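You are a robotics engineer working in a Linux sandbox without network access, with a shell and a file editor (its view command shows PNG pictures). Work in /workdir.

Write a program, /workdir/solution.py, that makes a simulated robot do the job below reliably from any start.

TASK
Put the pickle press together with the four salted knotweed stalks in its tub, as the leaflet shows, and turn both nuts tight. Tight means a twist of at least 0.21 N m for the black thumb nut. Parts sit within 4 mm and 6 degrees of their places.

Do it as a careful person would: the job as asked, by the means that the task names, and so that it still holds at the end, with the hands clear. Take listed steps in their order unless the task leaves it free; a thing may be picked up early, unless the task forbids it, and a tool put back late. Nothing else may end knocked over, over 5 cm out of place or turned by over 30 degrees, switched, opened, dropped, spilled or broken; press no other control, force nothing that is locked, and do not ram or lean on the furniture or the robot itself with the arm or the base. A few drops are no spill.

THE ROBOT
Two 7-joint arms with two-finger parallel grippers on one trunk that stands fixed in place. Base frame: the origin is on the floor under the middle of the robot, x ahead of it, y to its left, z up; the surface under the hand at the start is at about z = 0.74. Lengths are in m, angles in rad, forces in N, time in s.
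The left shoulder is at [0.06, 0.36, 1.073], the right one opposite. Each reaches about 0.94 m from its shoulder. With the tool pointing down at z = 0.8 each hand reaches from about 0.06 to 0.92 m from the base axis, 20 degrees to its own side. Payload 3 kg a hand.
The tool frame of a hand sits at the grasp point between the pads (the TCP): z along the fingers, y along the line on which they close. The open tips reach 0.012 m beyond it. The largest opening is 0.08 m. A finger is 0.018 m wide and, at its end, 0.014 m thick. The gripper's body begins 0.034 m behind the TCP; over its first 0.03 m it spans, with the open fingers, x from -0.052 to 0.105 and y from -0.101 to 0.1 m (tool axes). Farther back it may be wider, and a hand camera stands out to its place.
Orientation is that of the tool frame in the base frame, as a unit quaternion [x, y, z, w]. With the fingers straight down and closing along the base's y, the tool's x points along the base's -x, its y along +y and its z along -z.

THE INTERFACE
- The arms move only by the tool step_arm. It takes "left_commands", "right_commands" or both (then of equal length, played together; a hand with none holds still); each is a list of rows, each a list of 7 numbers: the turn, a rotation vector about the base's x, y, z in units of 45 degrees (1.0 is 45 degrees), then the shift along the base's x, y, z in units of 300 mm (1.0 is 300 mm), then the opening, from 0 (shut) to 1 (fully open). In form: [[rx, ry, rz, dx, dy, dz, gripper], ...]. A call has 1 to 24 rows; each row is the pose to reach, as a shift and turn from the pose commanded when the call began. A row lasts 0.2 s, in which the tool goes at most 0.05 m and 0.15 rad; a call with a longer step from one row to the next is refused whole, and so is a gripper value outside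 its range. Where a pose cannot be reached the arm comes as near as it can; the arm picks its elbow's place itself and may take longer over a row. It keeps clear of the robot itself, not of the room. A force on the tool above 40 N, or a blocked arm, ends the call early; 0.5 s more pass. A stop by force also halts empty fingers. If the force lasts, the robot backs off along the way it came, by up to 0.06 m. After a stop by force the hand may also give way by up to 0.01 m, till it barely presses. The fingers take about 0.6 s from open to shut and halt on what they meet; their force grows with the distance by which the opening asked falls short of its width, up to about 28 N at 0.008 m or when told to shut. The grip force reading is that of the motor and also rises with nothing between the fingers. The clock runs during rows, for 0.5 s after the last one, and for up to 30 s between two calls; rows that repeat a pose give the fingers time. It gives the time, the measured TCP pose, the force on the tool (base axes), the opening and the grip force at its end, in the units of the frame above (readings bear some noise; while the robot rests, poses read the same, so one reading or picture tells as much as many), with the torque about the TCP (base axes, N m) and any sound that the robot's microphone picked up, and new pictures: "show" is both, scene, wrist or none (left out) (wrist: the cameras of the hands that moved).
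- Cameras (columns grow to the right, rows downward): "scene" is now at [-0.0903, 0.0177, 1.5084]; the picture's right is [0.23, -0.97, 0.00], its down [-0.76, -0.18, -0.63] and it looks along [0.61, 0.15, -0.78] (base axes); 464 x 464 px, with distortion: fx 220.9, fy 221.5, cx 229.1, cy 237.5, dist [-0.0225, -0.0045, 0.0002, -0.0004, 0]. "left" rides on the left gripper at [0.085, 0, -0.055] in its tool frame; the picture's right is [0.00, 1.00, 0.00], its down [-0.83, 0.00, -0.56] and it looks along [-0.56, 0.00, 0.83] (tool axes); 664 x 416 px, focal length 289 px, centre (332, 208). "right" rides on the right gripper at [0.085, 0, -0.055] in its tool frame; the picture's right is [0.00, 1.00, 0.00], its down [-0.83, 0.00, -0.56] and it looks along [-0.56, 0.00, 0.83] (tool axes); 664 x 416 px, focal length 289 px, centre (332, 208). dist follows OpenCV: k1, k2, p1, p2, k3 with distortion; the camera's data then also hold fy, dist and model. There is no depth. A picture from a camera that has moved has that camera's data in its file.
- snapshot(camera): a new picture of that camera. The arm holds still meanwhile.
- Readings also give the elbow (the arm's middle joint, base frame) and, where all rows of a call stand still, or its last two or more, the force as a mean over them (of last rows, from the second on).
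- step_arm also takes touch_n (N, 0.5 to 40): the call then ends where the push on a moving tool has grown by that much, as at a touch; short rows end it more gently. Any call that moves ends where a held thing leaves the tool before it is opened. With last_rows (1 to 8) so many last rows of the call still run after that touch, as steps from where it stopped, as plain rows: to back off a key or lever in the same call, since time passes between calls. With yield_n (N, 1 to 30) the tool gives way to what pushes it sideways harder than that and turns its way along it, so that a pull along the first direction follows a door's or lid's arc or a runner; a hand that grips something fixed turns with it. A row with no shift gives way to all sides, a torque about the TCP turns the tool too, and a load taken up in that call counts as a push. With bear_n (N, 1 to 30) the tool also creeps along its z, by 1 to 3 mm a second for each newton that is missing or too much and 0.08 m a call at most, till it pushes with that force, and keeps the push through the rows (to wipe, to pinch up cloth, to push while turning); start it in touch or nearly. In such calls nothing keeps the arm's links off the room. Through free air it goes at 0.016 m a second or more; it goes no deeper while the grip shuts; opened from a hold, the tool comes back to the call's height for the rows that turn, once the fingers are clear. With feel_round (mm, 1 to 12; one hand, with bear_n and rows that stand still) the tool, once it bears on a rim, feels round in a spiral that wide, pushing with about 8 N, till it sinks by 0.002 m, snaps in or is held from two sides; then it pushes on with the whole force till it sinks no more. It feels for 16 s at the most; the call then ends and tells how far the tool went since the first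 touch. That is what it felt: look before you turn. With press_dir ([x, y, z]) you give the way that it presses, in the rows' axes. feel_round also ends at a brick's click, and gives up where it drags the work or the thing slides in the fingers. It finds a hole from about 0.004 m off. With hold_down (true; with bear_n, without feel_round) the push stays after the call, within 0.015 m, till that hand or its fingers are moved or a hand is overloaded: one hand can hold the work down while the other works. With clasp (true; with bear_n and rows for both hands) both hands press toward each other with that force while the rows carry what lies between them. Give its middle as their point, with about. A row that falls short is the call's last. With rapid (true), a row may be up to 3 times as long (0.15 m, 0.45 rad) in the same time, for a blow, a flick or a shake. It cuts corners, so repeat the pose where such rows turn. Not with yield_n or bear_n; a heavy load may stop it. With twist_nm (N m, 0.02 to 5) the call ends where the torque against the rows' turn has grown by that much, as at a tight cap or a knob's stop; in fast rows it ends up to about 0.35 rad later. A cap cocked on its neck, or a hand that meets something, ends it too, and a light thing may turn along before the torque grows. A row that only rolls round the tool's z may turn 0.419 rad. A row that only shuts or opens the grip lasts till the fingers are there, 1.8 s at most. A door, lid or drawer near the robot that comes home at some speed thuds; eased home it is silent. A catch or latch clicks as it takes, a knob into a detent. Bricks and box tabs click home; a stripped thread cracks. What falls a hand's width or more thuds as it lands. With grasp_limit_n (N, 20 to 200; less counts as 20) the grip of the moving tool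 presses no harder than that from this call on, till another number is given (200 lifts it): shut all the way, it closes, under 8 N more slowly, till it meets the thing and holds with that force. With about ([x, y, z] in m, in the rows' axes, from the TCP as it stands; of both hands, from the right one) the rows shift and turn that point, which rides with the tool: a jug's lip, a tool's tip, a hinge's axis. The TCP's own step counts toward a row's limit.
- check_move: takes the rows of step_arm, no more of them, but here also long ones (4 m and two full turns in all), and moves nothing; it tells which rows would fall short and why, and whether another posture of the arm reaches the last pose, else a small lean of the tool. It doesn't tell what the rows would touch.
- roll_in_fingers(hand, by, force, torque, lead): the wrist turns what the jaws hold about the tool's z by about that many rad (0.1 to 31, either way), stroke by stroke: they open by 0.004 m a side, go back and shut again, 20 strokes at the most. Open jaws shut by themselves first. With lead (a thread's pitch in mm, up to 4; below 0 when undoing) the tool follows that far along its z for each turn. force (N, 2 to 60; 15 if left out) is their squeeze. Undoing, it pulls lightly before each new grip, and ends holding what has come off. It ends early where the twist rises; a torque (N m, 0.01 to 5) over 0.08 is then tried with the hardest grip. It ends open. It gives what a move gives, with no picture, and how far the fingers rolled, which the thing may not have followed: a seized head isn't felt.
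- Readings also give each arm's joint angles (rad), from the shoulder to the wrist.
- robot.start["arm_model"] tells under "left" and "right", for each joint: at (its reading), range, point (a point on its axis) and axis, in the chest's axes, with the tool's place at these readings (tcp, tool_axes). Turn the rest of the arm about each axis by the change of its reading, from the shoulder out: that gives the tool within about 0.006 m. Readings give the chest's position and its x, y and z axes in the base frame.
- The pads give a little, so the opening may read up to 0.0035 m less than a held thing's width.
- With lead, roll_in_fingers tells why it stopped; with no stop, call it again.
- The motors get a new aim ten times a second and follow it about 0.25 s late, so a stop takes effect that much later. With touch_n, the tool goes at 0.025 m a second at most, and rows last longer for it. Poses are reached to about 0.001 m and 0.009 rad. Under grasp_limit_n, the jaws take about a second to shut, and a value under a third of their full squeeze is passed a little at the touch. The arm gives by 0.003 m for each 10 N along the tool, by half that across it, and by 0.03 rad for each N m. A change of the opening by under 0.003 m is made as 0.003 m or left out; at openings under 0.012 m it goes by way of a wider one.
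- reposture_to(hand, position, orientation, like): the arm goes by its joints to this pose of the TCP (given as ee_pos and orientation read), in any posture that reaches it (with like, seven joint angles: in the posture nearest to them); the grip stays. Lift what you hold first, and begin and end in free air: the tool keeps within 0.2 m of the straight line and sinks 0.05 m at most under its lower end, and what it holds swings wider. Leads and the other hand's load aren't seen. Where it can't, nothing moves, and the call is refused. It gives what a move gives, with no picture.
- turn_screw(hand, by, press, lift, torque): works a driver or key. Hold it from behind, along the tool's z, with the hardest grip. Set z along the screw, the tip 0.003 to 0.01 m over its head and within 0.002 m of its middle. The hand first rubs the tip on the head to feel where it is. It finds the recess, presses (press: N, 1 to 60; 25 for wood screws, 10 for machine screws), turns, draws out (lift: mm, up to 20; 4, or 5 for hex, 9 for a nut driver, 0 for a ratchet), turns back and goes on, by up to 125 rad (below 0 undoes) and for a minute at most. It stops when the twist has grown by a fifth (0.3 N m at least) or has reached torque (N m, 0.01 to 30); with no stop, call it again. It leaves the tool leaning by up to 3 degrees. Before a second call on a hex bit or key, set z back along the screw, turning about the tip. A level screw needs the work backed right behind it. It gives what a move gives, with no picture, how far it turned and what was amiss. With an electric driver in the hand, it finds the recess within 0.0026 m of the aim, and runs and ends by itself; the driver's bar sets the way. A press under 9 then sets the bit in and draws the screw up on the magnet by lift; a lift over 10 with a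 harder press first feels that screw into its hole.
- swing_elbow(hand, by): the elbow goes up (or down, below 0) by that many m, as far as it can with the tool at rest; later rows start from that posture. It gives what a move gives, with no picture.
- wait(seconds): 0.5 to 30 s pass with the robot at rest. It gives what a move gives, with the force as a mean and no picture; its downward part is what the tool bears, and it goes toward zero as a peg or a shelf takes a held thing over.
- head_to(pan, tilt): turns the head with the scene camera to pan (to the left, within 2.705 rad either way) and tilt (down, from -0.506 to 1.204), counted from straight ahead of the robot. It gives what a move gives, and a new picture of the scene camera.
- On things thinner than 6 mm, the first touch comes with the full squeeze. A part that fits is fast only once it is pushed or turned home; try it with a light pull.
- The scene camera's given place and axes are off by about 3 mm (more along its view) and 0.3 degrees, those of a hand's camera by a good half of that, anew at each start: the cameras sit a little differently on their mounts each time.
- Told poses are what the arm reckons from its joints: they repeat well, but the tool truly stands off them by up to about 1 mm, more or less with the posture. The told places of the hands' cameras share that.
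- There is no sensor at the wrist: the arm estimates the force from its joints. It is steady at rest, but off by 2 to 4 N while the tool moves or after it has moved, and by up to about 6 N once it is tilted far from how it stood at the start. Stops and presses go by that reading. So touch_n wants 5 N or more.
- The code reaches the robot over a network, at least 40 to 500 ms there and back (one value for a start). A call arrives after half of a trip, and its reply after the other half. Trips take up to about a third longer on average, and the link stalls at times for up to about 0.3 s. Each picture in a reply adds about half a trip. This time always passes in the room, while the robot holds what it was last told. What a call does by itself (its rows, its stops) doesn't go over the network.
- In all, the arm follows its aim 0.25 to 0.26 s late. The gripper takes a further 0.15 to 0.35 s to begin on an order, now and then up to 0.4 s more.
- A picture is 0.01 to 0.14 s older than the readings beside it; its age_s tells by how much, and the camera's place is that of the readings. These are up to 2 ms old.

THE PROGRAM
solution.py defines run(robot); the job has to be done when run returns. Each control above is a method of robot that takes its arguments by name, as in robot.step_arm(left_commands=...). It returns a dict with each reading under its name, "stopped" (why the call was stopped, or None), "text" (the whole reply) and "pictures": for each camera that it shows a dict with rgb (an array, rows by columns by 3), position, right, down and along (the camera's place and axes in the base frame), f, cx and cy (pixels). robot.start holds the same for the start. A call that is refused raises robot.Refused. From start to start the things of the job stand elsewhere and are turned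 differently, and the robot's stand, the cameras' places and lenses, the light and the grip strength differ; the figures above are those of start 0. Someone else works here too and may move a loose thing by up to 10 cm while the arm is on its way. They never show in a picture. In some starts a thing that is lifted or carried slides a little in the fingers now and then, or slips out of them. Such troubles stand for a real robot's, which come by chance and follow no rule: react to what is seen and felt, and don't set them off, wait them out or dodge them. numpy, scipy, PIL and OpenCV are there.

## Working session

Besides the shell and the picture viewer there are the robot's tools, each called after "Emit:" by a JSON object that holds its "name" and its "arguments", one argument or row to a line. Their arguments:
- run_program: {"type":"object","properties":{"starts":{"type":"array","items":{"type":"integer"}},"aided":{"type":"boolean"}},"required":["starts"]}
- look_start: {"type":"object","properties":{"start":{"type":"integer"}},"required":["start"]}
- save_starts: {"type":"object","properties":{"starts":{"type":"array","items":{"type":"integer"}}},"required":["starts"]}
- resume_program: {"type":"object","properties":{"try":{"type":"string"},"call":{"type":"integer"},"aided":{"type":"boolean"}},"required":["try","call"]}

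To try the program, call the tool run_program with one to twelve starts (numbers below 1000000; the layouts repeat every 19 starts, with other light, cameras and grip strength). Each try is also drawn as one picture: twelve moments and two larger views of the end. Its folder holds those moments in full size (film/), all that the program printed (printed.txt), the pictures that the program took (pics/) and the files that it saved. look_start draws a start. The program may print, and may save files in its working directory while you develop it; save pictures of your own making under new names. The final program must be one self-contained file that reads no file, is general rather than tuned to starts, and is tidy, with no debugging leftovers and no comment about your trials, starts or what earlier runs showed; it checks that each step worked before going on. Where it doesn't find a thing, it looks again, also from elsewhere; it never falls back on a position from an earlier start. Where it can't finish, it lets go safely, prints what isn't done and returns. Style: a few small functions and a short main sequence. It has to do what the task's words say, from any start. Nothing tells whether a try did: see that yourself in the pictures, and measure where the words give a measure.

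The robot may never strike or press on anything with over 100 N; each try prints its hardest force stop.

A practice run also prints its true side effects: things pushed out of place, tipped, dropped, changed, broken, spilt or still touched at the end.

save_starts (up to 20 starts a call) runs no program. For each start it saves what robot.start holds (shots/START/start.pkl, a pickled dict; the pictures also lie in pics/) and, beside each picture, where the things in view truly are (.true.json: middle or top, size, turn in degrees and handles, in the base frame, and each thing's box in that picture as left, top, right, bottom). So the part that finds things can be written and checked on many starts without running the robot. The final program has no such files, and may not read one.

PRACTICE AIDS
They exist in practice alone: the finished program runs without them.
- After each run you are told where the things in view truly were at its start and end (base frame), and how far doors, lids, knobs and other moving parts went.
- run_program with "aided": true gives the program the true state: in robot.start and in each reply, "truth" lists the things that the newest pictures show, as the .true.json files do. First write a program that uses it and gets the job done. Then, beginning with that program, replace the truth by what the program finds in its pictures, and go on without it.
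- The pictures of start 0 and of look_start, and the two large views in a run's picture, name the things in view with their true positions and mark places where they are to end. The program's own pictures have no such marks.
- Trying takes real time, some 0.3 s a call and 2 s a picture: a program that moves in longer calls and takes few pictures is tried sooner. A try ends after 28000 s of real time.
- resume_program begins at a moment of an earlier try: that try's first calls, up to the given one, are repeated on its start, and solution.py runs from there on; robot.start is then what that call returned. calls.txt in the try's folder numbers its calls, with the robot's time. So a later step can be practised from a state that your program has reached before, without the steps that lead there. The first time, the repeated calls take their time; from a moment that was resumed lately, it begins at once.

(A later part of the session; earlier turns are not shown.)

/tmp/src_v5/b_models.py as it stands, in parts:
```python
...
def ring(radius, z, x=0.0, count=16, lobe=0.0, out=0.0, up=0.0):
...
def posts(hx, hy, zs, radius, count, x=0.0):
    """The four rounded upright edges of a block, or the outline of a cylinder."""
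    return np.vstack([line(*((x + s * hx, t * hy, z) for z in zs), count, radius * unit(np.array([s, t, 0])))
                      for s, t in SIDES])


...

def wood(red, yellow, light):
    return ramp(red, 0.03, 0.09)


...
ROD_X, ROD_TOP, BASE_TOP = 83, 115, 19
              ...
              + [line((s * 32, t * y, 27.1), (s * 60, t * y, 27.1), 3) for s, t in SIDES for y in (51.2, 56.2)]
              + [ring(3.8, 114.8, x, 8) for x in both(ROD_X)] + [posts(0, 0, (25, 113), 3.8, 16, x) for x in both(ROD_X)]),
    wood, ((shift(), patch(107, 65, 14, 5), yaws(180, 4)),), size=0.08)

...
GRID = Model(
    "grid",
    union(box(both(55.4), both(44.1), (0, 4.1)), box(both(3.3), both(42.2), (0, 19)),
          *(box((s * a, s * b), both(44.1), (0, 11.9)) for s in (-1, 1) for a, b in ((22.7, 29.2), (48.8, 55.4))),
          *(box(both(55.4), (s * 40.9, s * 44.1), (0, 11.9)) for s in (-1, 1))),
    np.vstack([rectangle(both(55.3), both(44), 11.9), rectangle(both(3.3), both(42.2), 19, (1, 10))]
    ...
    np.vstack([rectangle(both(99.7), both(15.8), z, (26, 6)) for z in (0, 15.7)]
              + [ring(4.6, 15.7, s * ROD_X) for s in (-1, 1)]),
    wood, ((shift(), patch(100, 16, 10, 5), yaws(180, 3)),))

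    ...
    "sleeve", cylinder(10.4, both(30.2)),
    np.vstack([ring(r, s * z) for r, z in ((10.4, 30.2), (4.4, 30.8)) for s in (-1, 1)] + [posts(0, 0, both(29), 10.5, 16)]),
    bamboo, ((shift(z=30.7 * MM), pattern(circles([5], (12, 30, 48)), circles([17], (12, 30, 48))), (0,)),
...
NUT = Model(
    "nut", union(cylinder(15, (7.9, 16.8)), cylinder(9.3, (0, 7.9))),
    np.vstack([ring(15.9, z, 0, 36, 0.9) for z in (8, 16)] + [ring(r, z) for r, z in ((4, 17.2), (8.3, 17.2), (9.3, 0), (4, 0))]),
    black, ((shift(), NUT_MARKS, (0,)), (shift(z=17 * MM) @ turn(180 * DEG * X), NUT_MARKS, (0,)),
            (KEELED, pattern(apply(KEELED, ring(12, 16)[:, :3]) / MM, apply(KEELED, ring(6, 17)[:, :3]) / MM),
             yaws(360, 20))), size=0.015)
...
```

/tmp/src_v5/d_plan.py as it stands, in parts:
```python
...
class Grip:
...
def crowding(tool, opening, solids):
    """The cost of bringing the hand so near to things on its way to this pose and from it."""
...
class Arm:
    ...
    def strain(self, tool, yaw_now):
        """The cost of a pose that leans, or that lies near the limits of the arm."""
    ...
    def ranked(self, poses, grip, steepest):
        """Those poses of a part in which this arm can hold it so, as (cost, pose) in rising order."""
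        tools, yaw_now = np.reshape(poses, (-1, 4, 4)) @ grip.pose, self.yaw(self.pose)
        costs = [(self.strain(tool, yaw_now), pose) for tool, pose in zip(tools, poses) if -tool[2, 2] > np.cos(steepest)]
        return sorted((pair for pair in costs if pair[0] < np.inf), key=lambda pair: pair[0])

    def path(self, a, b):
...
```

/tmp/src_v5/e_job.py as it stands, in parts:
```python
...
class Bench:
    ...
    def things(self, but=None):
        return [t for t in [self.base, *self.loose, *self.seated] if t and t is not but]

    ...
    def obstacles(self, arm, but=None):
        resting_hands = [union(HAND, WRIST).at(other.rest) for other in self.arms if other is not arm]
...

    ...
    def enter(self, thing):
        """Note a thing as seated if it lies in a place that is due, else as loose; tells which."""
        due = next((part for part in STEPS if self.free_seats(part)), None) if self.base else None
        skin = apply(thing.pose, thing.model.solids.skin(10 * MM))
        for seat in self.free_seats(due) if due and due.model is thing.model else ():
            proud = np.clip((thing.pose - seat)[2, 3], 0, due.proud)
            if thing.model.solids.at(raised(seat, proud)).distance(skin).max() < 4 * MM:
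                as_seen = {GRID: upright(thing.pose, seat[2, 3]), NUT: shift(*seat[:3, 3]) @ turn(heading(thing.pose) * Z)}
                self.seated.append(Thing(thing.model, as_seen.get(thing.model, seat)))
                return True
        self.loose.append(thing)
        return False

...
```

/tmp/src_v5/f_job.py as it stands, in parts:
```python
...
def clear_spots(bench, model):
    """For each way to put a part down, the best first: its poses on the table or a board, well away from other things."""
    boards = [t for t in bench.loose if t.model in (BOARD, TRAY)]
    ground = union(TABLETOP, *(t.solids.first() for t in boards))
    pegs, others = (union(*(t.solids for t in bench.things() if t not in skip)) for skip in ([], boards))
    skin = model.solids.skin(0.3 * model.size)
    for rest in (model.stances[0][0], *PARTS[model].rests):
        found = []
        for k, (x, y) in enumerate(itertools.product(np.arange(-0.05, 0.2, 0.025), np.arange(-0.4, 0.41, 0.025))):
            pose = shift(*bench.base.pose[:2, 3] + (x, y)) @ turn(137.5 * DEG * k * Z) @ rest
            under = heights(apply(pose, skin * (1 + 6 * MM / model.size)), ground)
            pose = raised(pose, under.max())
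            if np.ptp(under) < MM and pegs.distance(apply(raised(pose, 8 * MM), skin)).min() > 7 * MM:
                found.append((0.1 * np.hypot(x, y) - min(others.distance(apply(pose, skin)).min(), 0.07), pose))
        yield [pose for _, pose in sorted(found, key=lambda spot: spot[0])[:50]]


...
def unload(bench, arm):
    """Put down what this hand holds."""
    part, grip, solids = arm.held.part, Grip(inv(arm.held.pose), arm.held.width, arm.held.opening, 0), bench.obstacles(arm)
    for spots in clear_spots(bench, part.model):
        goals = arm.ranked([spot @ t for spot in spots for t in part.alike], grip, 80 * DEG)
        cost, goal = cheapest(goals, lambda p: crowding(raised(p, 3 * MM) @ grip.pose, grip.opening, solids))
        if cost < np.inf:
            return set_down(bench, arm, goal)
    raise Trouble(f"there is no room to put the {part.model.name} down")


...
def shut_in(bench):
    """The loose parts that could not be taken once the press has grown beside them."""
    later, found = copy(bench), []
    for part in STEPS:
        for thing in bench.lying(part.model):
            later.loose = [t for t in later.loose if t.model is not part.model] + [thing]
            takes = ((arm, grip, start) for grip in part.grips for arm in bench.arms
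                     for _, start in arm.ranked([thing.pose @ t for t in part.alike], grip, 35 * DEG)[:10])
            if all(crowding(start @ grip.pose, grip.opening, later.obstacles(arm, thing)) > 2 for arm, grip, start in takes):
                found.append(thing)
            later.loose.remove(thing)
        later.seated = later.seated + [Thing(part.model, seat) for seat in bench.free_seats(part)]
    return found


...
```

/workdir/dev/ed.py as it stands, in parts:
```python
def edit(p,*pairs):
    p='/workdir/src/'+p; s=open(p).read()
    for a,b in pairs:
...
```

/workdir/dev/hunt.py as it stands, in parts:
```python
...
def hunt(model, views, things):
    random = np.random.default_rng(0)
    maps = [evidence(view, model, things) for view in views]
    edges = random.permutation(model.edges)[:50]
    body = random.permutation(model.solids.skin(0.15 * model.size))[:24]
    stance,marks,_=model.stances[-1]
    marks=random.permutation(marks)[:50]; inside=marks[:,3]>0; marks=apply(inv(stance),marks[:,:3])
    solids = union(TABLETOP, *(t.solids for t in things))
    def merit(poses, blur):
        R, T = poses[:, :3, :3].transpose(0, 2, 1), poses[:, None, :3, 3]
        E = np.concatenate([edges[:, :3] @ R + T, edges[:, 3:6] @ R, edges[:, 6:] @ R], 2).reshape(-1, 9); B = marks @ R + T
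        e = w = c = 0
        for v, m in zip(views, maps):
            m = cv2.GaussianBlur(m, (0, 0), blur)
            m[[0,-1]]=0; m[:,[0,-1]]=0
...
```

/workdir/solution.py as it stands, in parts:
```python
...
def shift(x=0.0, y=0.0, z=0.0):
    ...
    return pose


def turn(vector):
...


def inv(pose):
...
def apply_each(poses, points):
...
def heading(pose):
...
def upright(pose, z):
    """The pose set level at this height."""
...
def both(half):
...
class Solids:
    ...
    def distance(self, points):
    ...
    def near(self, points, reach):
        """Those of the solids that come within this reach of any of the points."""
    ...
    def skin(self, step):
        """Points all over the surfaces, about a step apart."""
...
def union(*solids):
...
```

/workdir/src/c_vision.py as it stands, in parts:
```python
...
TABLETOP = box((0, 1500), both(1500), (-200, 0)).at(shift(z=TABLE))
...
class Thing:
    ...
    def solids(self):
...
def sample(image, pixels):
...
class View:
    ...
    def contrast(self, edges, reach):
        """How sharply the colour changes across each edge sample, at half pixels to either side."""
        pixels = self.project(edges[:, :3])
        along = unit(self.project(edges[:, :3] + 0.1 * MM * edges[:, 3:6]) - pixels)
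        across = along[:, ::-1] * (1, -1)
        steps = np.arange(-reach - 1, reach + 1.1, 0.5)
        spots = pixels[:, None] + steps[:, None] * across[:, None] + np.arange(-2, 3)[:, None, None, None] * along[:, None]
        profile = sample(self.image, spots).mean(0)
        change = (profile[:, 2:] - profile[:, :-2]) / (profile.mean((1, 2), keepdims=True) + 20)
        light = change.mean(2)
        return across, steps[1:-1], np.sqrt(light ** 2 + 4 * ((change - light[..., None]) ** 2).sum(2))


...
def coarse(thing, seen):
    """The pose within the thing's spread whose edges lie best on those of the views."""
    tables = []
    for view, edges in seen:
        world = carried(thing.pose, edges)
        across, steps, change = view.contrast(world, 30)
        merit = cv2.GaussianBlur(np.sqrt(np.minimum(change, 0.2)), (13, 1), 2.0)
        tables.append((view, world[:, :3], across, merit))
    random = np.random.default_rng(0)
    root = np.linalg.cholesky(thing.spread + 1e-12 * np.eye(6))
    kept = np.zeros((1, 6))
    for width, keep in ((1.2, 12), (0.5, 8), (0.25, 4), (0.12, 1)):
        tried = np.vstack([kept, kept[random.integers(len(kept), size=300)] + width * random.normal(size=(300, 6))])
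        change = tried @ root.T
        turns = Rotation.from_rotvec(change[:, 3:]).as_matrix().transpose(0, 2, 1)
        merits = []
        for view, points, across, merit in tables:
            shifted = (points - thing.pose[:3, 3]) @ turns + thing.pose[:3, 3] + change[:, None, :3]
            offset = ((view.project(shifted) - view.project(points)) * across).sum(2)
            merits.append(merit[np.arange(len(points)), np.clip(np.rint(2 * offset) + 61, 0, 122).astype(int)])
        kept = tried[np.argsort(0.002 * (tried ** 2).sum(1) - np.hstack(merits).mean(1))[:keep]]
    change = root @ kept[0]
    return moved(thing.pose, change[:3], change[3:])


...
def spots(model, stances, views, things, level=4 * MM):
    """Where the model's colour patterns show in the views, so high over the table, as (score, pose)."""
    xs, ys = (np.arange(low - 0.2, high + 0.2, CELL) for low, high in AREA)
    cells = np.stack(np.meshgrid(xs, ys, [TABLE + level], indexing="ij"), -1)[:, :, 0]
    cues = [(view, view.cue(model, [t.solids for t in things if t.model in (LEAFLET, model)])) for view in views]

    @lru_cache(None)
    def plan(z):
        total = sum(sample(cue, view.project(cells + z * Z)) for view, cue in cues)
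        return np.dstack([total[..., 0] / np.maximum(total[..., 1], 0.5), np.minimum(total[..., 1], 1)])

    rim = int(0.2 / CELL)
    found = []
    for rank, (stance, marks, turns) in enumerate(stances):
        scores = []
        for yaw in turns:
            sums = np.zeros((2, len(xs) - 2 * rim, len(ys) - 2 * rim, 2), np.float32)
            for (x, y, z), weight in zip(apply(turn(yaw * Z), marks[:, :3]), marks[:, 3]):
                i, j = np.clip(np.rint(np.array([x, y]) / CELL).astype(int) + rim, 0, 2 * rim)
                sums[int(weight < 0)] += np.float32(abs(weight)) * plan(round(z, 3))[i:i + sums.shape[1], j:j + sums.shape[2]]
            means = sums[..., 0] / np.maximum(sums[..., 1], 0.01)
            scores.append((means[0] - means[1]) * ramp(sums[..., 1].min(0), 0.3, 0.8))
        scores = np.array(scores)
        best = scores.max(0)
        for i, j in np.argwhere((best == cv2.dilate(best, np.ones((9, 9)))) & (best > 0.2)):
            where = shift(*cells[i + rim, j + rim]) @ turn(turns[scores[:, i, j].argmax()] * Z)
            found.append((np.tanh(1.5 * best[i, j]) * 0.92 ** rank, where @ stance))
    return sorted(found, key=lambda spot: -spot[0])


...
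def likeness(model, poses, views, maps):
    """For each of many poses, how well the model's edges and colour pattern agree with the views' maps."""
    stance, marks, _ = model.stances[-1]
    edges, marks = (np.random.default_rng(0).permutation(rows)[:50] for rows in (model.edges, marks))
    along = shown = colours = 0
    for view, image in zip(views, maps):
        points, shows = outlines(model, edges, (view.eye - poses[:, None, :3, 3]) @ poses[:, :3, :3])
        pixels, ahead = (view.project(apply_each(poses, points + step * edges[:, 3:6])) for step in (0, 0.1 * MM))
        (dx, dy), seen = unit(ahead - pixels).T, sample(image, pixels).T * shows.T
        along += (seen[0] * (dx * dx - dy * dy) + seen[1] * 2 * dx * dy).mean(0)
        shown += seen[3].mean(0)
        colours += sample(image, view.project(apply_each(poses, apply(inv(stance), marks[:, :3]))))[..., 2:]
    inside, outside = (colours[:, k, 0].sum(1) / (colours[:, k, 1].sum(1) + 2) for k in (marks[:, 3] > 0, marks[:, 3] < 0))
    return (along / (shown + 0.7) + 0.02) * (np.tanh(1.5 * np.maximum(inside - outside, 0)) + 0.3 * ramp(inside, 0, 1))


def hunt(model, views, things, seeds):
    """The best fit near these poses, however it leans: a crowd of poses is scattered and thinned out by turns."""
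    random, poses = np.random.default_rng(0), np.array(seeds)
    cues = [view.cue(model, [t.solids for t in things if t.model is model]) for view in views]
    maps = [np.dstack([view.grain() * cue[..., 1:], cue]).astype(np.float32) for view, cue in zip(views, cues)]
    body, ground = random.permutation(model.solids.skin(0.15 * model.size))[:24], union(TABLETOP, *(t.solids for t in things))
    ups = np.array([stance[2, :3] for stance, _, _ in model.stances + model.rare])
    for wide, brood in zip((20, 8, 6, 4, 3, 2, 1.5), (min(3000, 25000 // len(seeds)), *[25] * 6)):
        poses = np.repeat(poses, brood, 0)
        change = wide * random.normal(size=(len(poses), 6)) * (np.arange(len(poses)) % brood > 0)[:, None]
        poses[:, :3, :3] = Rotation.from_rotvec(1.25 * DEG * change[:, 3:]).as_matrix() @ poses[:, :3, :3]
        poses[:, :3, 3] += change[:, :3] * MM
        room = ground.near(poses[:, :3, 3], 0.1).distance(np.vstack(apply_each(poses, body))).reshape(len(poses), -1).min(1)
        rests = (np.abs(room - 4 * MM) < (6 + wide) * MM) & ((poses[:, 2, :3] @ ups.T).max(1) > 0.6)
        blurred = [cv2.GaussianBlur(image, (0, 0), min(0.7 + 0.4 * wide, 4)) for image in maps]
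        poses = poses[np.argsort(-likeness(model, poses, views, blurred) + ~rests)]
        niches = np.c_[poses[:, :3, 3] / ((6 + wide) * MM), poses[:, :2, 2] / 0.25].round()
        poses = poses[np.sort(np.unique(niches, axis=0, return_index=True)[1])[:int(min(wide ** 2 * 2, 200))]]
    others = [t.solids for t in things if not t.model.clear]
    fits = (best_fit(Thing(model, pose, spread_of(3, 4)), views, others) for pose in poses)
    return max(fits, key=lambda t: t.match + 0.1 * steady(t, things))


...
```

```bash
cd /workdir && cat > /tmp/e.py <<'EOF'
exec(open('dev/ed.py').read())
edit('b_models.py',
('''              + [ring(3.8, 114.8, x, 8) for x in both(ROD_X)] + [posts(0, 0, (25, 113), 3.8, 16, x) for x in both(ROD_X)]),''',
'''              + [ring(3.8, 114.8, x, 8) for x in both(ROD_X)]
              + [posts(0, 0, (25, 113), 3.8, 16, x) for x in both(ROD_X)]),'''),
('''for s in (-1, 1)] + [posts(0, 0, both(29), 10.5, 16)]),''','''for s in (-1, 1)]
              + [posts(0, 0, both(29), 10.5, 16)]),'''),
('''for z in (8, 16)] + [ring(r, z) for r, z''','''for z in (8, 16)]
              + [ring(r, z) for r, z'''),
('''def wood(red, yellow, light):
''','''# Colour cues: how well a pixel's redness, yellowness and lightness suit a material.

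def wood(red, yellow, light):
'''))
edit('c_vision.py',
('''        spots = pixels[:, None] + steps[:, None] * across[:, None] + np.arange(-2, 3)[:, None, None, None] * along[:, None]
        profile = sample(self.image, spots).mean(0)
''','''        cut = pixels[:, None] + steps[:, None] * across[:, None]
        profile = sample(self.image, cut + np.arange(-2, 3)[:, None, None, None] * along[:, None]).mean(0)
'''),
('''        across, steps, change = view.contrast(world, 30)''','''        across, _, change = view.contrast(world, 30)'''),
('''                sums[int(weight < 0)] += np.float32(abs(weight)) * plan(round(z, 3))[i:i + sums.shape[1], j:j + sums.shape[2]]
''','''                shifted = plan(round(z, 3))[i:i + sums.shape[1], j:j + sums.shape[2]]
                sums[int(weight < 0)] += np.float32(abs(weight)) * shifted
'''),
('''    inside, outside = (colours[:, k, 0].sum(1) / (colours[:, k, 1].sum(1) + 2) for k in (marks[:, 3] > 0, marks[:, 3] < 0))
''','''    inside, outside = (colours[:, k, 0].sum(1) / (colours[:, k, 1].sum(1) + 2)
                       for k in (marks[:, 3] > 0, marks[:, 3] < 0))
'''),
('''    body, ground = random.permutation(model.solids.skin(0.15 * model.size))[:24], union(TABLETOP, *(t.solids for t in things))
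''','''    body = random.permutation(model.solids.skin(0.15 * model.size))[:24]
    ground = union(TABLETOP, *(t.solids for t in things))
'''),
('''        room = ground.near(poses[:, :3, 3], 0.1).distance(np.vstack(apply_each(poses, body))).reshape(len(poses), -1).min(1)
''','''        points = np.vstack(apply_each(poses, body))
        room = ground.near(poses[:, :3, 3], 0.1).distance(points).reshape(len(poses), -1).min(1)
'''))
edit('d_plan.py',
('''        costs = [(self.strain(tool, yaw_now), pose) for tool, pose in zip(tools, poses) if -tool[2, 2] > np.cos(steepest)]
''','''        costs = [(self.strain(tool, yaw_now), pose) for tool, pose in zip(tools, poses)
                 if -tool[2, 2] > np.cos(steepest)]
'''))
edit('e_job.py',
('''                as_seen = {GRID: upright(thing.pose, seat[2, 3]), NUT: shift(*seat[:3, 3]) @ turn(heading(thing.pose) * Z)}
''','''                as_seen = {GRID: upright(thing.pose, seat[2, 3]),
                           NUT: shift(*seat[:3, 3]) @ turn(heading(thing.pose) * Z)}
'''))
edit('f_job.py',
('''    """For each way to put a part down, the best first: its poses on the table or a board, well away from other things."""''',
'''    """For each way to put a part down, the best first: its poses on the table or a board, away from other things."""'''),
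('''    part, grip, solids = arm.held.part, Grip(inv(arm.held.pose), arm.held.width, arm.held.opening, 0), bench.obstacles(arm)
''','''    part, solids = arm.held.part, bench.obstacles(arm)
    grip = Grip(inv(arm.held.pose), arm.held.width, arm.held.opening, 0)
'''),
('''            if all(crowding(start @ grip.pose, grip.opening, later.obstacles(arm, thing)) > 2 for arm, grip, start in takes):
''','''            if all(crowding(start @ grip.pose, grip.opening, later.obstacles(arm, thing)) > 2
                   for arm, grip, start in takes):
'''))
EOF
python3 /tmp/e.py; awk 'length>120 {print FILENAME":"FNR}' src/*.py; python3 dev/build.py final; tail -5 solution.py; grep -c "open(" solution.py; cp -r src /tmp/src_v6
```

```text
1696 lines
        print(f"Not done: {undone(bench)}.")
        with suppress(Trouble, robot.Refused):
            stand_clear(bench)
    with suppress(Trouble, robot.Refused):
        bench.withdraw()
0
```

Emit:
{"name": "run_program", "arguments": {
  "starts": [75,76,77,78,79,80,81,82,83,84,85,86],
  "aided": false
}}

```text
start 75: the program ran to its end; ended at 691 s after 500 calls; force stops 0; side effects: none; picture: runs/035_start75/film.png
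truly, at the start (base frame, m): press base middle [0.535, -0.055, 0.798], turned -92.0 degrees; pickle tub middle [0.691, 0.316, 0.769], turned 155.0 degrees; drain grid middle [0.475, 0.398, 0.757], turned 172.0 degrees; pressing plate middle [0.454, 0.175, 0.767], turned 12.0 degrees; salted knotweed stalk middle [0.549, 0.164, 0.757], turned -91.0 degrees; salted knotweed stalk middle [0.577, 0.164, 0.757], turned -91.0 degrees; salted knotweed stalk middle [0.717, 0.169, 0.749], turned -75.0 degrees; salted knotweed stalk middle [0.688, 0.122, 0.749], turned -91.0 degrees; press bar middle [0.541, -0.286, 0.757], turned 3.0 degrees; bamboo sleeve middle [0.651, -0.118, 0.771], turned -68.0 degrees; bamboo sleeve middle [0.573, -0.219, 0.78], turned -87.0 degrees; black thumb nut middle [0.494, -0.22, 0.757], turned 78.0 degrees; black thumb nut middle [0.422, -0.019, 0.748], turned 155.0 degrees; fittings board middle [0.539, -0.251, 0.753], turned -87.0 degrees; pickling board middle [0.537, 0.239, 0.749], turned -91.0 degrees; pickle press leaflet middle [0.839, -0.057, 0.873], turned -91.0 degrees
truly, at the end (base frame, m): press base middle [0.533, -0.052, 0.798], turned -95.0 degrees; pickle tub middle [0.532, -0.05, 0.782], turned 85.0 degrees; drain grid middle [0.532, -0.051, 0.773], turned 85.0 degrees; pressing plate middle [0.532, -0.051, 0.803], turned -94.0 degrees; salted knotweed stalk middle [0.529, -0.09, 0.776], turned 174.0 degrees; press bar middle [0.533, -0.051, 0.829], turned 85.0 degrees; bamboo sleeve middle [0.54, 0.031, 0.791], turned -42.0 degrees; bamboo sleeve middle [0.526, -0.134, 0.791], turned -92.0 degrees; black thumb nut middle [0.526, -0.134, 0.846], turned 22.0 degrees; black thumb nut middle [0.54, 0.031, 0.846], turned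 -157.0 degrees; fittings board middle [0.539, -0.251, 0.753], turned -87.0 degrees
The press is put together and both nuts are tight.

start 76: the program ran to its end; ended at 771 s after 590 calls; force stops 0; side effects: none; picture: runs/035_start76/film.png
truly, at the start (base frame, m): press base middle [0.461, -0.003, 0.798], turned -5.0 degrees; pickle tub middle [0.489, 0.353, 0.771], turned -88.0 degrees; drain grid middle [0.359, 0.35, 0.758], turned -88.0 degrees; pressing plate middle [0.346, 0.18, 0.767], turned 163.0 degrees; salted knotweed stalk middle [0.442, 0.202, 0.757], turned -88.0 degrees; salted knotweed stalk middle [0.47, 0.203, 0.757], turned -88.0 degrees; salted knotweed stalk middle [0.537, 0.135, 0.757], turned -147.0 degrees; salted knotweed stalk middle [0.6, 0.258, 0.748], turned 93.0 degrees; press bar middle [0.465, -0.259, 0.757], turned -5.0 degrees; bamboo sleeve middle [0.511, -0.113, 0.75], turned 10.0 degrees; bamboo sleeve middle [0.456, -0.171, 0.78], turned -70.0 degrees; black thumb nut middle [0.405, -0.18, 0.757], turned 90.0 degrees; black thumb nut middle [0.291, -0.042, 0.748], turned -18.0 degrees; pickling board middle [0.427, 0.277, 0.749], turned -88.0 degrees; fittings board middle [0.435, -0.21, 0.753], turned -90.0 degrees; pickle press leaflet middle [0.721, -0.014, 0.873], turned -86.0 degrees
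truly, at the end (base frame, m): press base middle [0.46, 0.002, 0.798], turned -8.0 degrees; pickle tub middle [0.46, 0.003, 0.782], turned -8.0 degrees; drain grid middle [0.459, 0.001, 0.773], turned 173.0 degrees; pressing plate middle [0.459, 0.003, 0.803], turned 172.0 degrees; salted knotweed stalk middle [0.498, -0.004, 0.776], turned -96.0 degrees; salted knotweed stalk middle [0.472, -0.001, 0.776], turned 83.0 degrees; press bar middle [0.46, 0.002, 0.829], turned -8.0 degrees; bamboo sleeve middle [0.378, 0.013, 0.791], turned -75.0 degrees; bamboo sleeve middle [0.542, -0.01, 0.791], turned -45.0 degrees; black thumb nut middle [0.542, -0.01, 0.846], turned 50.0 degrees; black thumb nut middle [0.378, 0.013, 0.846], turned -66.0 degrees; fittings board middle [0.435, -0.21, 0.753], turned -90.0 degrees; pickling board middle [0.427, 0.277, 0.749], turned -88.0 degrees
Taking stock again: the sleeve slipped out of the fingers.
Taking stock again: the sleeve slipped out of the fingers.
The press is put together and both nuts are tight.

start 77: the program ran to its end; ended at 686 s after 536 calls; force stops 1, the hardest at 40 N; side effects: none; picture: runs/035_start77/film.png
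truly, at the start (base frame, m): press base middle [0.366, -0.033, 0.798], turned 161.0 degrees; pickle tub middle [0.445, 0.315, 0.771], turned -88.0 degrees; drain grid middle [0.292, 0.309, 0.758], turned -111.0 degrees; pressing plate middle [0.292, 0.138, 0.767], turned 15.0 degrees; salted knotweed stalk middle [0.4, 0.163, 0.757], turned -88.0 degrees; salted knotweed stalk middle [0.542, 0.024, 0.748], turned 64.0 degrees; salted knotweed stalk middle [0.456, 0.165, 0.757], turned -88.0 degrees; salted knotweed stalk middle [0.596, 0.204, 0.749], turned 94.0 degrees; press bar middle [0.385, -0.295, 0.757], turned 0.0 degrees; bamboo sleeve middle [0.536, -0.145, 0.771], turned -143.0 degrees; bamboo sleeve middle [0.43, -0.242, 0.78], turned -118.0 degrees; black thumb nut middle [0.376, -0.245, 0.757], turned 107.0 degrees; black thumb nut middle [0.241, -0.231, 0.748], turned -179.0 degrees; pickle press leaflet middle [0.702, -0.01, 0.873], turned -94.0 degrees; fittings board middle [0.385, -0.26, 0.753], turned -90.0 degrees; pickling board middle [0.384, 0.238, 0.749], turned -88.0 degrees
truly, at the end (base frame, m): press base middle [0.364, -0.032, 0.798], turned 156.0 degrees; pickle tub middle [0.363, -0.03, 0.782], turned -24.0 degrees; drain grid middle [0.364, -0.032, 0.773], turned 156.0 degrees; pressing plate middle [0.364, -0.031, 0.803], turned -24.0 degrees; salted knotweed stalk middle [0.399, -0.048, 0.776], turned 66.0 degrees; press bar middle [0.363, -0.031, 0.829], turned -24.0 degrees; bamboo sleeve middle [0.44, -0.065, 0.791], turned -104.0 degrees; bamboo sleeve middle [0.288, 0.002, 0.791], turned -121.0 degrees; black thumb nut middle [0.44, -0.065, 0.846], turned 89.0 degrees; black thumb nut middle [0.288, 0.002, 0.846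], turned 85.0 degrees; fittings board middle [0.385, -0.26, 0.753], turned -90.0 degrees
The press is put together and both nuts are tight.

start 78: the program ran to its end; ended at 775 s after 572 calls; force stops 0; side effects: none; picture: runs/035_start78/film.png
truly, at the start (base frame, m): press base middle [0.401, 0.011, 0.798], turned -84.0 degrees; pickle tub middle [0.441, 0.382, 0.771], turned -91.0 degrees; drain grid middle [0.298, 0.423, 0.758], turned 51.0 degrees; pressing plate middle [0.306, 0.251, 0.767], turned 83.0 degrees; salted knotweed stalk middle [0.52, 0.023, 0.748], turned 108.0 degrees; salted knotweed stalk middle [0.53, 0.161, 0.748], turned 93.0 degrees; salted knotweed stalk middle [0.444, 0.232, 0.757], turned -91.0 degrees; salted knotweed stalk middle [0.555, 0.287, 0.748], turned -89.0 degrees; press bar middle [0.399, -0.251, 0.757], turned 6.0 degrees; bamboo sleeve middle [0.386, -0.342, 0.771], turned -164.0 degrees; bamboo sleeve middle [0.405, -0.196, 0.78], turned -141.0 degrees; black thumb nut middle [0.344, -0.183, 0.757], turned -61.0 degrees; black thumb nut middle [0.253, -0.169, 0.752], turned 155.0 degrees; pickle press leaflet middle [0.693, -0.003, 0.873], turned -81.0 degrees; fittings board middle [0.396, -0.216, 0.753], turned -84.0 degrees; pickling board middle [0.376, 0.308, 0.749], turned -91.0 degrees
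truly, at the end (base frame, m): press base middle [0.398, 0.009, 0.798], turned -85.0 degrees; pickle tub middle [0.398, 0.008, 0.782], turned -85.0 degrees; drain grid middle [0.399, 0.008, 0.773], turned 95.0 degrees; pressing plate middle [0.398, 0.009, 0.803], turned 95.0 degrees; press bar middle [0.398, 0.008, 0.829], turned 94.0 degrees; bamboo sleeve middle [0.405, -0.074, 0.791], turned -153.0 degrees; bamboo sleeve middle [0.391, 0.091, 0.791], turned -138.0 degrees; black thumb nut middle [0.405, -0.074, 0.846], turned -149.0 degrees; black thumb nut middle [0.391, 0.091, 0.846], turned 153.0 degrees; fittings board middle [0.396, -0.216, 0.753], turned -84.0 degrees; pickling board middle [0.376, 0.308, 0.749], turned -91.0 degrees
The press is put together and both nuts are tight.

start 79: the program ran to its end; ended at 795 s after 597 calls; force stops 0; side effects: none; picture: runs/035_start79/film.png
truly, at the start (base frame, m): press base middle [0.416, -0.007, 0.798], turned -94.0 degrees; pickle tub middle [0.449, 0.36, 0.771], turned -90.0 degrees; drain grid middle [0.295, 0.364, 0.758], turned -177.0 degrees; pressing plate middle [0.301, 0.193, 0.767], turned -44.0 degrees; salted knotweed stalk middle [0.548, 0.385, 0.748], turned -88.0 degrees; salted knotweed stalk middle [0.426, 0.21, 0.757], turned -90.0 degrees; salted knotweed stalk middle [0.537, 0.022, 0.748], turned 70.0 degrees; salted knotweed stalk middle [0.574, 0.229, 0.748], turned 140.0 degrees; press bar middle [0.379, -0.25, 0.757], turned 2.0 degrees; bamboo sleeve middle [0.541, -0.193, 0.771], turned -130.0 degrees; bamboo sleeve middle [0.412, -0.184, 0.78], turned -88.0 degrees; black thumb nut middle [0.358, -0.179, 0.757], turned 176.0 degrees; black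 thumb nut middle [0.253, -0.099, 0.748], turned 78.0 degrees; pickle press leaflet middle [0.698, -0.049, 0.873], turned -82.0 degrees; fittings board middle [0.378, -0.215, 0.753], turned -88.0 degrees; pickling board middle [0.385, 0.285, 0.749], turned -90.0 degrees
truly, at the end (base frame, m): press base middle [0.415, -0.008, 0.798], turned -97.0 degrees; pickle tub middle [0.415, -0.008, 0.782], turned -97.0 degrees; drain grid middle [0.415, -0.008, 0.773], turned 83.0 degrees; pressing plate middle [0.415, -0.009, 0.803], turned -97.0 degrees; press bar middle [0.415, -0.007, 0.829], turned 83.0 degrees; bamboo sleeve middle [0.425, 0.074, 0.791], turned -109.0 degrees; bamboo sleeve middle [0.405, -0.09, 0.791], turned -93.0 degrees; black thumb nut middle [0.405, -0.091, 0.846], turned -158.0 degrees; black thumb nut middle [0.425, 0.074, 0.846], turned 79.0 degrees; fittings board middle [0.378, -0.215, 0.753], turned -88.0 degrees; pickling board middle [0.385, 0.285, 0.749], turned -90.0 degrees
Taking stock again: the tub slipped out of the fingers.
Taking stock again: the fingers missed the nut.
The press is put together and both nuts are tight.

start 80: the program ran to its end; ended at 823 s after 525 calls; force stops 1, the hardest at 40 N; side effects: none; picture: runs/035_start80/film.png
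truly, at the start (base frame, m): press base middle [0.371, -0.043, 0.798], turned 53.0 degrees; pickle tub middle [0.425, 0.341, 0.771], turned 105.0 degrees; drain grid middle [0.279, 0.318, 0.758], turned 110.0 degrees; pressing plate middle [0.315, 0.178, 0.767], turned -87.0 degrees; salted knotweed stalk middle [0.556, 0.305, 0.748], turned -148.0 degrees; salted knotweed stalk middle [0.422, 0.183, 0.757], turned -87.0 degrees; salted knotweed stalk middle [0.45, 0.185, 0.757], turned -87.0 degrees; salted knotweed stalk middle [0.538, -0.062, 0.748], turned -117.0 degrees; press bar middle [0.365, -0.294, 0.757], turned -170.0 degrees; bamboo sleeve middle [0.473, -0.36, 0.771], turned -104.0 degrees; bamboo sleeve middle [0.42, -0.23, 0.78], turned -90.0 degrees; black thumb nut middle [0.355, -0.23, 0.757], turned 90.0 degrees; black thumb nut middle [0.24, -0.213, 0.748], turned 13.0 degrees; pickle press leaflet middle [0.707, -0.07, 0.873], turned -98.0 degrees; fittings board middle [0.385, -0.26, 0.753], turned -90.0 degrees; pickling board middle [0.377, 0.256, 0.749], turned -87.0 degrees
truly, at the end (base frame, m): press base middle [0.373, -0.048, 0.798], turned 51.0 degrees; pickle tub middle [0.374, -0.047, 0.782], turned 51.0 degrees; drain grid middle [0.373, -0.045, 0.773], turned 52.0 degrees; pressing plate middle [0.374, -0.048, 0.803], turned -129.0 degrees; press bar middle [0.374, -0.048, 0.829], turned -129.0 degrees; bamboo sleeve middle [0.425, 0.016, 0.791], turned -90.0 degrees; bamboo sleeve middle [0.321, -0.113, 0.791], turned -129.0 degrees; black thumb nut middle [0.321, -0.113, 0.846], turned 42.0 degrees; black thumb nut middle [0.425, 0.017, 0.846], turned 113.0 degrees; fittings board middle [0.385, -0.26, 0.753], turned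 -90.0 degrees
Taking stock again: the fingers met something on their way to the tub.
The press is put together and both nuts are tight.

start 81: the program ran to its end; ended at 793 s after 521 calls; force stops 0; side effects: none; picture: runs/035_start81/film.png
truly, at the start (base frame, m): press base middle [0.4, -0.006, 0.798], turned -89.0 degrees; pickle tub middle [0.441, 0.379, 0.771], turned -90.0 degrees; drain grid middle [0.296, 0.473, 0.757], turned 109.0 degrees; pressing plate middle [0.285, 0.231, 0.767], turned 139.0 degrees; salted knotweed stalk middle [0.39, 0.229, 0.757], turned -90.0 degrees; salted knotweed stalk middle [0.482, 0.109, 0.748], turned 174.0 degrees; salted knotweed stalk middle [0.446, 0.229, 0.757], turned -90.0 degrees; salted knotweed stalk middle [0.555, 0.27, 0.748], turned -133.0 degrees; press bar middle [0.385, -0.245, 0.757], turned 0.0 degrees; bamboo sleeve middle [0.542, -0.069, 0.771], turned 26.0 degrees; bamboo sleeve middle [0.42, -0.18, 0.78], turned -90.0 degrees; black thumb nut middle [0.355, -0.18, 0.757], turned 90.0 degrees; black thumb nut middle [0.282, -0.072, 0.748], turned 100.0 degrees; pickle press leaflet middle [0.677, -0.042, 0.873], turned -90.0 degrees; pickling board middle [0.377, 0.304, 0.749], turned -90.0 degrees; fittings board middle [0.385, -0.21, 0.753], turned -90.0 degrees
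truly, at the end (base frame, m): press base middle [0.403, -0.01, 0.798], turned -91.0 degrees; pickle tub middle [0.403, -0.011, 0.782], turned -91.0 degrees; drain grid middle [0.403, -0.01, 0.773], turned 89.0 degrees; pressing plate middle [0.404, -0.01, 0.803], turned 89.0 degrees; press bar middle [0.404, -0.009, 0.829], turned 89.0 degrees; bamboo sleeve middle [0.401, -0.093, 0.791], turned -23.0 degrees; bamboo sleeve middle [0.404, 0.073, 0.791], turned -69.0 degrees; black thumb nut middle [0.404, 0.073, 0.846], turned 86.0 degrees; black thumb nut middle [0.401, -0.093, 0.846], turned 159.0 degrees; fittings board middle [0.385, -0.21, 0.753], turned -90.0 degrees; pickling board middle [0.377, 0.304, 0.749], turned -90.0 degrees
Taking stock again: the grid is not where it was.
The press is put together and both nuts are tight.

start 82: the program ran to its end; ended at 669 s after 515 calls; force stops 0; side effects: none; picture: runs/035_start82/film.png
truly, at the start (base frame, m): press base middle [0.467, -0.035, 0.798], turned -12.0 degrees; pickle tub middle [0.549, 0.36, 0.771], turned -90.0 degrees; drain grid middle [0.394, 0.362, 0.758], turned -168.0 degrees; pressing plate middle [0.383, 0.236, 0.767], turned 3.0 degrees; salted knotweed stalk middle [0.64, 0.046, 0.748], turned -46.0 degrees; salted knotweed stalk middle [0.703, 0.379, 0.748], turned 135.0 degrees; salted knotweed stalk middle [0.507, 0.112, 0.754], turned -124.0 degrees; salted knotweed stalk middle [0.683, 0.198, 0.749], turned 64.0 degrees; press bar middle [0.485, -0.245, 0.757], turned 0.0 degrees; bamboo sleeve middle [0.536, -0.33, 0.771], turned -9.0 degrees; bamboo sleeve middle [0.501, -0.162, 0.78], turned -95.0 degrees; black thumb nut middle [0.455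, -0.18, 0.757], turned 90.0 degrees; black thumb nut middle [0.355, 0.089, 0.748], turned -2.0 degrees; fittings board middle [0.485, -0.21, 0.753], turned -90.0 degrees; pickling board middle [0.485, 0.285, 0.749], turned -90.0 degrees; pickle press leaflet middle [0.808, 0.035, 0.873], turned -92.0 degrees
truly, at the end (base frame, m): press base middle [0.47, -0.036, 0.798], turned -15.0 degrees; pickle tub middle [0.47, -0.036, 0.782], turned -15.0 degrees; drain grid middle [0.47, -0.037, 0.773], turned 165.0 degrees; pressing plate middle [0.47, -0.036, 0.803], turned -15.0 degrees; salted knotweed stalk middle [0.433, -0.027, 0.776], turned 75.0 degrees; salted knotweed stalk middle [0.483, -0.039, 0.776], turned 75.0 degrees; salted knotweed stalk middle [0.457, -0.033, 0.776], turned 75.0 degrees; salted knotweed stalk middle [0.508, -0.047, 0.776], turned 75.0 degrees; press bar middle [0.47, -0.037, 0.829], turned -16.0 degrees; bamboo sleeve middle [0.39, -0.015, 0.791], turned 4.0 degrees; bamboo sleeve middle [0.55, -0.059, 0.791], turned -82.0 degrees; black thumb nut middle [0.55, -0.058, 0.846], turned -17.0 degrees; black thumb nut middle [0.39, -0.014, 0.846], turned -18.0 degrees; fittings board middle [0.485, -0.21, 0.753], turned -90.0 degrees; pickling board middle [0.485, 0.285, 0.749], turned -90.0 degrees
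The press is put together and both nuts are tight.

start 83: the program ran to its end; ended at 675 s after 517 calls; force stops 0; side effects: none; picture: runs/035_start83/film.png
truly, at the start (base frame, m): press base middle [0.439, -0.002, 0.798], turned -177.0 degrees; pickle tub middle [0.49, 0.356, 0.771], turned -90.0 degrees; drain grid middle [0.37, 0.371, 0.758], turned 92.0 degrees; pressing plate middle [0.343, 0.218, 0.767], turned 159.0 degrees; salted knotweed stalk middle [0.582, 0.249, 0.748], turned 96.0 degrees; salted knotweed stalk middle [0.466, 0.206, 0.757], turned -90.0 degrees; salted knotweed stalk middle [0.494, 0.206, 0.757], turned -90.0 degrees; salted knotweed stalk middle [0.594, 0.102, 0.748], turned -137.0 degrees; press bar middle [0.435, -0.245, 0.757], turned 0.0 degrees; bamboo sleeve middle [0.587, -0.303, 0.771], turned 41.0 degrees; bamboo sleeve middle [0.47, -0.18, 0.78], turned -90.0 degrees; black thumb nut middle [0.405, -0.18, 0.757], turned 90.0 degrees; black thumb nut middle [0.356, -0.112, 0.748], turned 64.0 degrees; pickling board middle [0.425, 0.281, 0.749], turned -90.0 degrees; fittings board middle [0.435, -0.21, 0.753], turned -90.0 degrees; pickle press leaflet middle [0.734, -0.002, 0.873], turned -85.0 degrees
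truly, at the end (base frame, m): press base middle [0.436, -0.002, 0.798], turned -180.0 degrees; pickle tub middle [0.436, -0.001, 0.782], turned 0.0 degrees; drain grid middle [0.436, -0.002, 0.773], turned 0.0 degrees; pressing plate middle [0.435, -0.002, 0.803], turned 0.0 degrees; salted knotweed stalk middle [0.474, -0.001, 0.776], turned -89.0 degrees; salted knotweed stalk middle [0.449, -0.001, 0.776], turned -89.0 degrees; press bar middle [0.435, -0.001, 0.829], turned 0.0 degrees; bamboo sleeve middle [0.518, -0.001, 0.791], turned 45.0 degrees; bamboo sleeve middle [0.353, -0.002, 0.791], turned -74.0 degrees; black thumb nut middle [0.519, -0.001, 0.846], turned 57.0 degrees; black thumb nut middle [0.353, -0.003, 0.846], turned 0.0 degrees; fittings board middle [0.435, -0.21, 0.753], turned -90.0 degrees; pickling board middle [0.425, 0.281, 0.749], turned -90.0 degrees
Taking stock again: the right arm was stopped: stopped in row 8 (right hand): the held thing left the tool; the commanded pose is now the measured one.
Taking stock again: the bar slipped out of the fingers.
The press is put together and both nuts are tight.

start 84: the program ran to its end; ended at 761 s after 585 calls; force stops 0; side effects: none; picture: runs/035_start84/film.png
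truly, at the start (base frame, m): press base middle [0.512, -0.003, 0.798], turned -88.0 degrees; pickle tub middle [0.646, 0.358, 0.768], turned -178.0 degrees; drain grid middle [0.375, 0.445, 0.758], turned 99.0 degrees; pressing plate middle [0.404, 0.279, 0.767], turned -90.0 degrees; salted knotweed stalk middle [0.504, 0.23, 0.757], turned -87.0 degrees; salted knotweed stalk middle [0.611, 0.17, 0.757], turned 0.0 degrees; salted knotweed stalk middle [0.56, 0.234, 0.757], turned -87.0 degrees; salted knotweed stalk middle [0.518, 0.381, 0.757], turned 166.0 degrees; press bar middle [0.522, -0.257, 0.757], turned 172.0 degrees; bamboo sleeve middle [0.644, -0.134, 0.771], turned -85.0 degrees; bamboo sleeve middle [0.516, -0.19, 0.78], turned -86.0 degrees; black thumb nut middle [0.451, -0.195, 0.757], turned 94.0 degrees; black thumb nut middle [0.372, -0.093, 0.748], turned 160.0 degrees; pickling board middle [0.486, 0.304, 0.749], turned -87.0 degrees; fittings board middle [0.483, -0.222, 0.753], turned -86.0 degrees; pickle press leaflet middle [0.817, -0.022, 0.873], turned -79.0 degrees
truly, at the end (base frame, m): press base middle [0.511, -0.006, 0.798], turned -88.0 degrees; pickle tub middle [0.512, -0.006, 0.782], turned 92.0 degrees; drain grid middle [0.512, -0.007, 0.773], turned 92.0 degrees; pressing plate middle [0.512, -0.006, 0.803], turned -88.0 degrees; salted knotweed stalk middle [0.513, -0.045, 0.776], turned -178.0 degrees; press bar middle [0.511, -0.006, 0.829], turned -88.0 degrees; bamboo sleeve middle [0.513, -0.089, 0.791], turned -82.0 degrees; bamboo sleeve middle [0.508, 0.077, 0.791], turned -81.0 degrees; black thumb nut middle [0.514, -0.089, 0.846], turned 30.0 degrees; black thumb nut middle [0.509, 0.077, 0.846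], turned 154.0 degrees; fittings board middle [0.484, -0.222, 0.753], turned -86.0 degrees; pickling board middle [0.486, 0.304, 0.749], turned -87.0 degrees
Taking stock again: the sleeve does not seem to sit in its place.
The press is put together and both nuts are tight.

start 85: the program ran to its end; ended at 683 s after 499 calls; force stops 0; side effects: none; picture: runs/035_start85/film.png
truly, at the start (base frame, m): press base middle [0.46, -0.005, 0.798], turned -90.0 degrees; pickle tub middle [0.499, 0.36, 0.771], turned -90.0 degrees; drain grid middle [0.347, 0.352, 0.758], turned -31.0 degrees; pressing plate middle [0.369, 0.21, 0.767], turned -90.0 degrees; salted knotweed stalk middle [0.612, 0.365, 0.748], turned 66.0 degrees; salted knotweed stalk middle [0.476, 0.21, 0.757], turned -90.0 degrees; salted knotweed stalk middle [0.63, 0.293, 0.749], turned -50.0 degrees; salted knotweed stalk middle [0.584, 0.055, 0.748], turned -29.0 degrees; press bar middle [0.427, -0.237, 0.757], turned -2.0 degrees; bamboo sleeve middle [0.595, -0.117, 0.771], turned 98.0 degrees; bamboo sleeve middle [0.463, -0.191, 0.78], turned -54.0 degrees; black thumb nut middle [0.399, -0.171, 0.757], turned 88.0 degrees; black thumb nut middle [0.341, 0.039, 0.748], turned -166.0 degrees; pickle press leaflet middle [0.742, -0.029, 0.873], turned -89.0 degrees; fittings board middle [0.428, -0.202, 0.753], turned -92.0 degrees; pickling board middle [0.435, 0.285, 0.749], turned -90.0 degrees
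truly, at the end (base frame, m): press base middle [0.462, -0.003, 0.798], turned -93.0 degrees; pickle tub middle [0.461, -0.002, 0.782], turned -94.0 degrees; drain grid middle [0.462, -0.003, 0.773], turned -93.0 degrees; pressing plate middle [0.461, -0.003, 0.803], turned -94.0 degrees; salted knotweed stalk middle [0.459, -0.042, 0.776], turned 178.0 degrees; press bar middle [0.462, -0.003, 0.829], turned 86.0 degrees; bamboo sleeve middle [0.467, 0.079, 0.791], turned 126.0 degrees; bamboo sleeve middle [0.457, -0.086, 0.791], turned -88.0 degrees; black thumb nut middle [0.457, -0.086, 0.846], turned 24.0 degrees; black thumb nut middle [0.467, 0.079, 0.846], turned -152.0 degrees; fittings board middle [0.428, -0.202, 0.753], turned -92.0 degrees; pickling board middle [0.435, 0.285, 0.749], turned -90.0 degrees
The press is put together and both nuts are tight.

start 86: the program ran to its end; ended at 902 s after 602 calls; force stops 0; side effects: none; picture: runs/035_start86/film.png
truly, at the start (base frame, m): press base middle [0.363, -0.098, 0.798], turned -170.0 degrees; pickle tub middle [0.537, 0.242, 0.768], turned -172.0 degrees; drain grid middle [0.336, 0.379, 0.756], turned 165.0 degrees; pressing plate middle [0.29, 0.164, 0.767], turned 119.0 degrees; salted knotweed stalk middle [0.491, -0.208, 0.748], turned -1.0 degrees; salted knotweed stalk middle [0.414, 0.128, 0.757], turned -91.0 degrees; salted knotweed stalk middle [0.548, 0.031, 0.748], turned -75.0 degrees; salted knotweed stalk middle [0.373, 0.003, 0.748], turned 144.0 degrees; press bar middle [0.389, -0.341, 0.757], turned -4.0 degrees; bamboo sleeve middle [0.553, -0.359, 0.75], turned -92.0 degrees; bamboo sleeve middle [0.428, -0.278, 0.78], turned -94.0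 degrees; black thumb nut middle [0.363, -0.274, 0.757], turned 86.0 degrees; black thumb nut middle [0.314, -0.286, 0.757], turned 106.0 degrees; fittings board middle [0.391, -0.306, 0.753], turned -94.0 degrees; pickling board middle [0.373, 0.203, 0.749], turned -91.0 degrees; pickle press leaflet middle [0.713, -0.101, 0.873], turned -94.0 degrees
truly, at the end (base frame, m): press base middle [0.36, -0.097, 0.798], turned -173.0 degrees; pickle tub middle [0.359, -0.096, 0.782], turned 7.0 degrees; drain grid middle [0.36, -0.096, 0.773], turned 7.0 degrees; pressing plate middle [0.36, -0.095, 0.803], turned 7.0 degrees; salted knotweed stalk middle [0.4, -0.09, 0.776], turned -83.0 degrees; salted knotweed stalk middle [0.322, -0.101, 0.776], turned 97.0 degrees; salted knotweed stalk middle [0.347, -0.098, 0.776], turned -83.0 degrees; salted knotweed stalk middle [0.374, -0.094, 0.776], turned 97.0 degrees; press bar middle [0.359, -0.096, 0.829], turned 7.0 degrees; bamboo sleeve middle [0.278, -0.106, 0.791], turned -73.0 degrees; bamboo sleeve middle [0.441, -0.086, 0.791], turned -88.0 degrees; black thumb nut middle [0.442, -0.087, 0.846], turned 57.0 degrees; black thumb nut middle [0.277, -0.107, 0.846], turned 131.0 degrees; fittings board middle [0.391, -0.306, 0.753], turned -94.0 degrees
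The press is put together and both nuts are tight.
```

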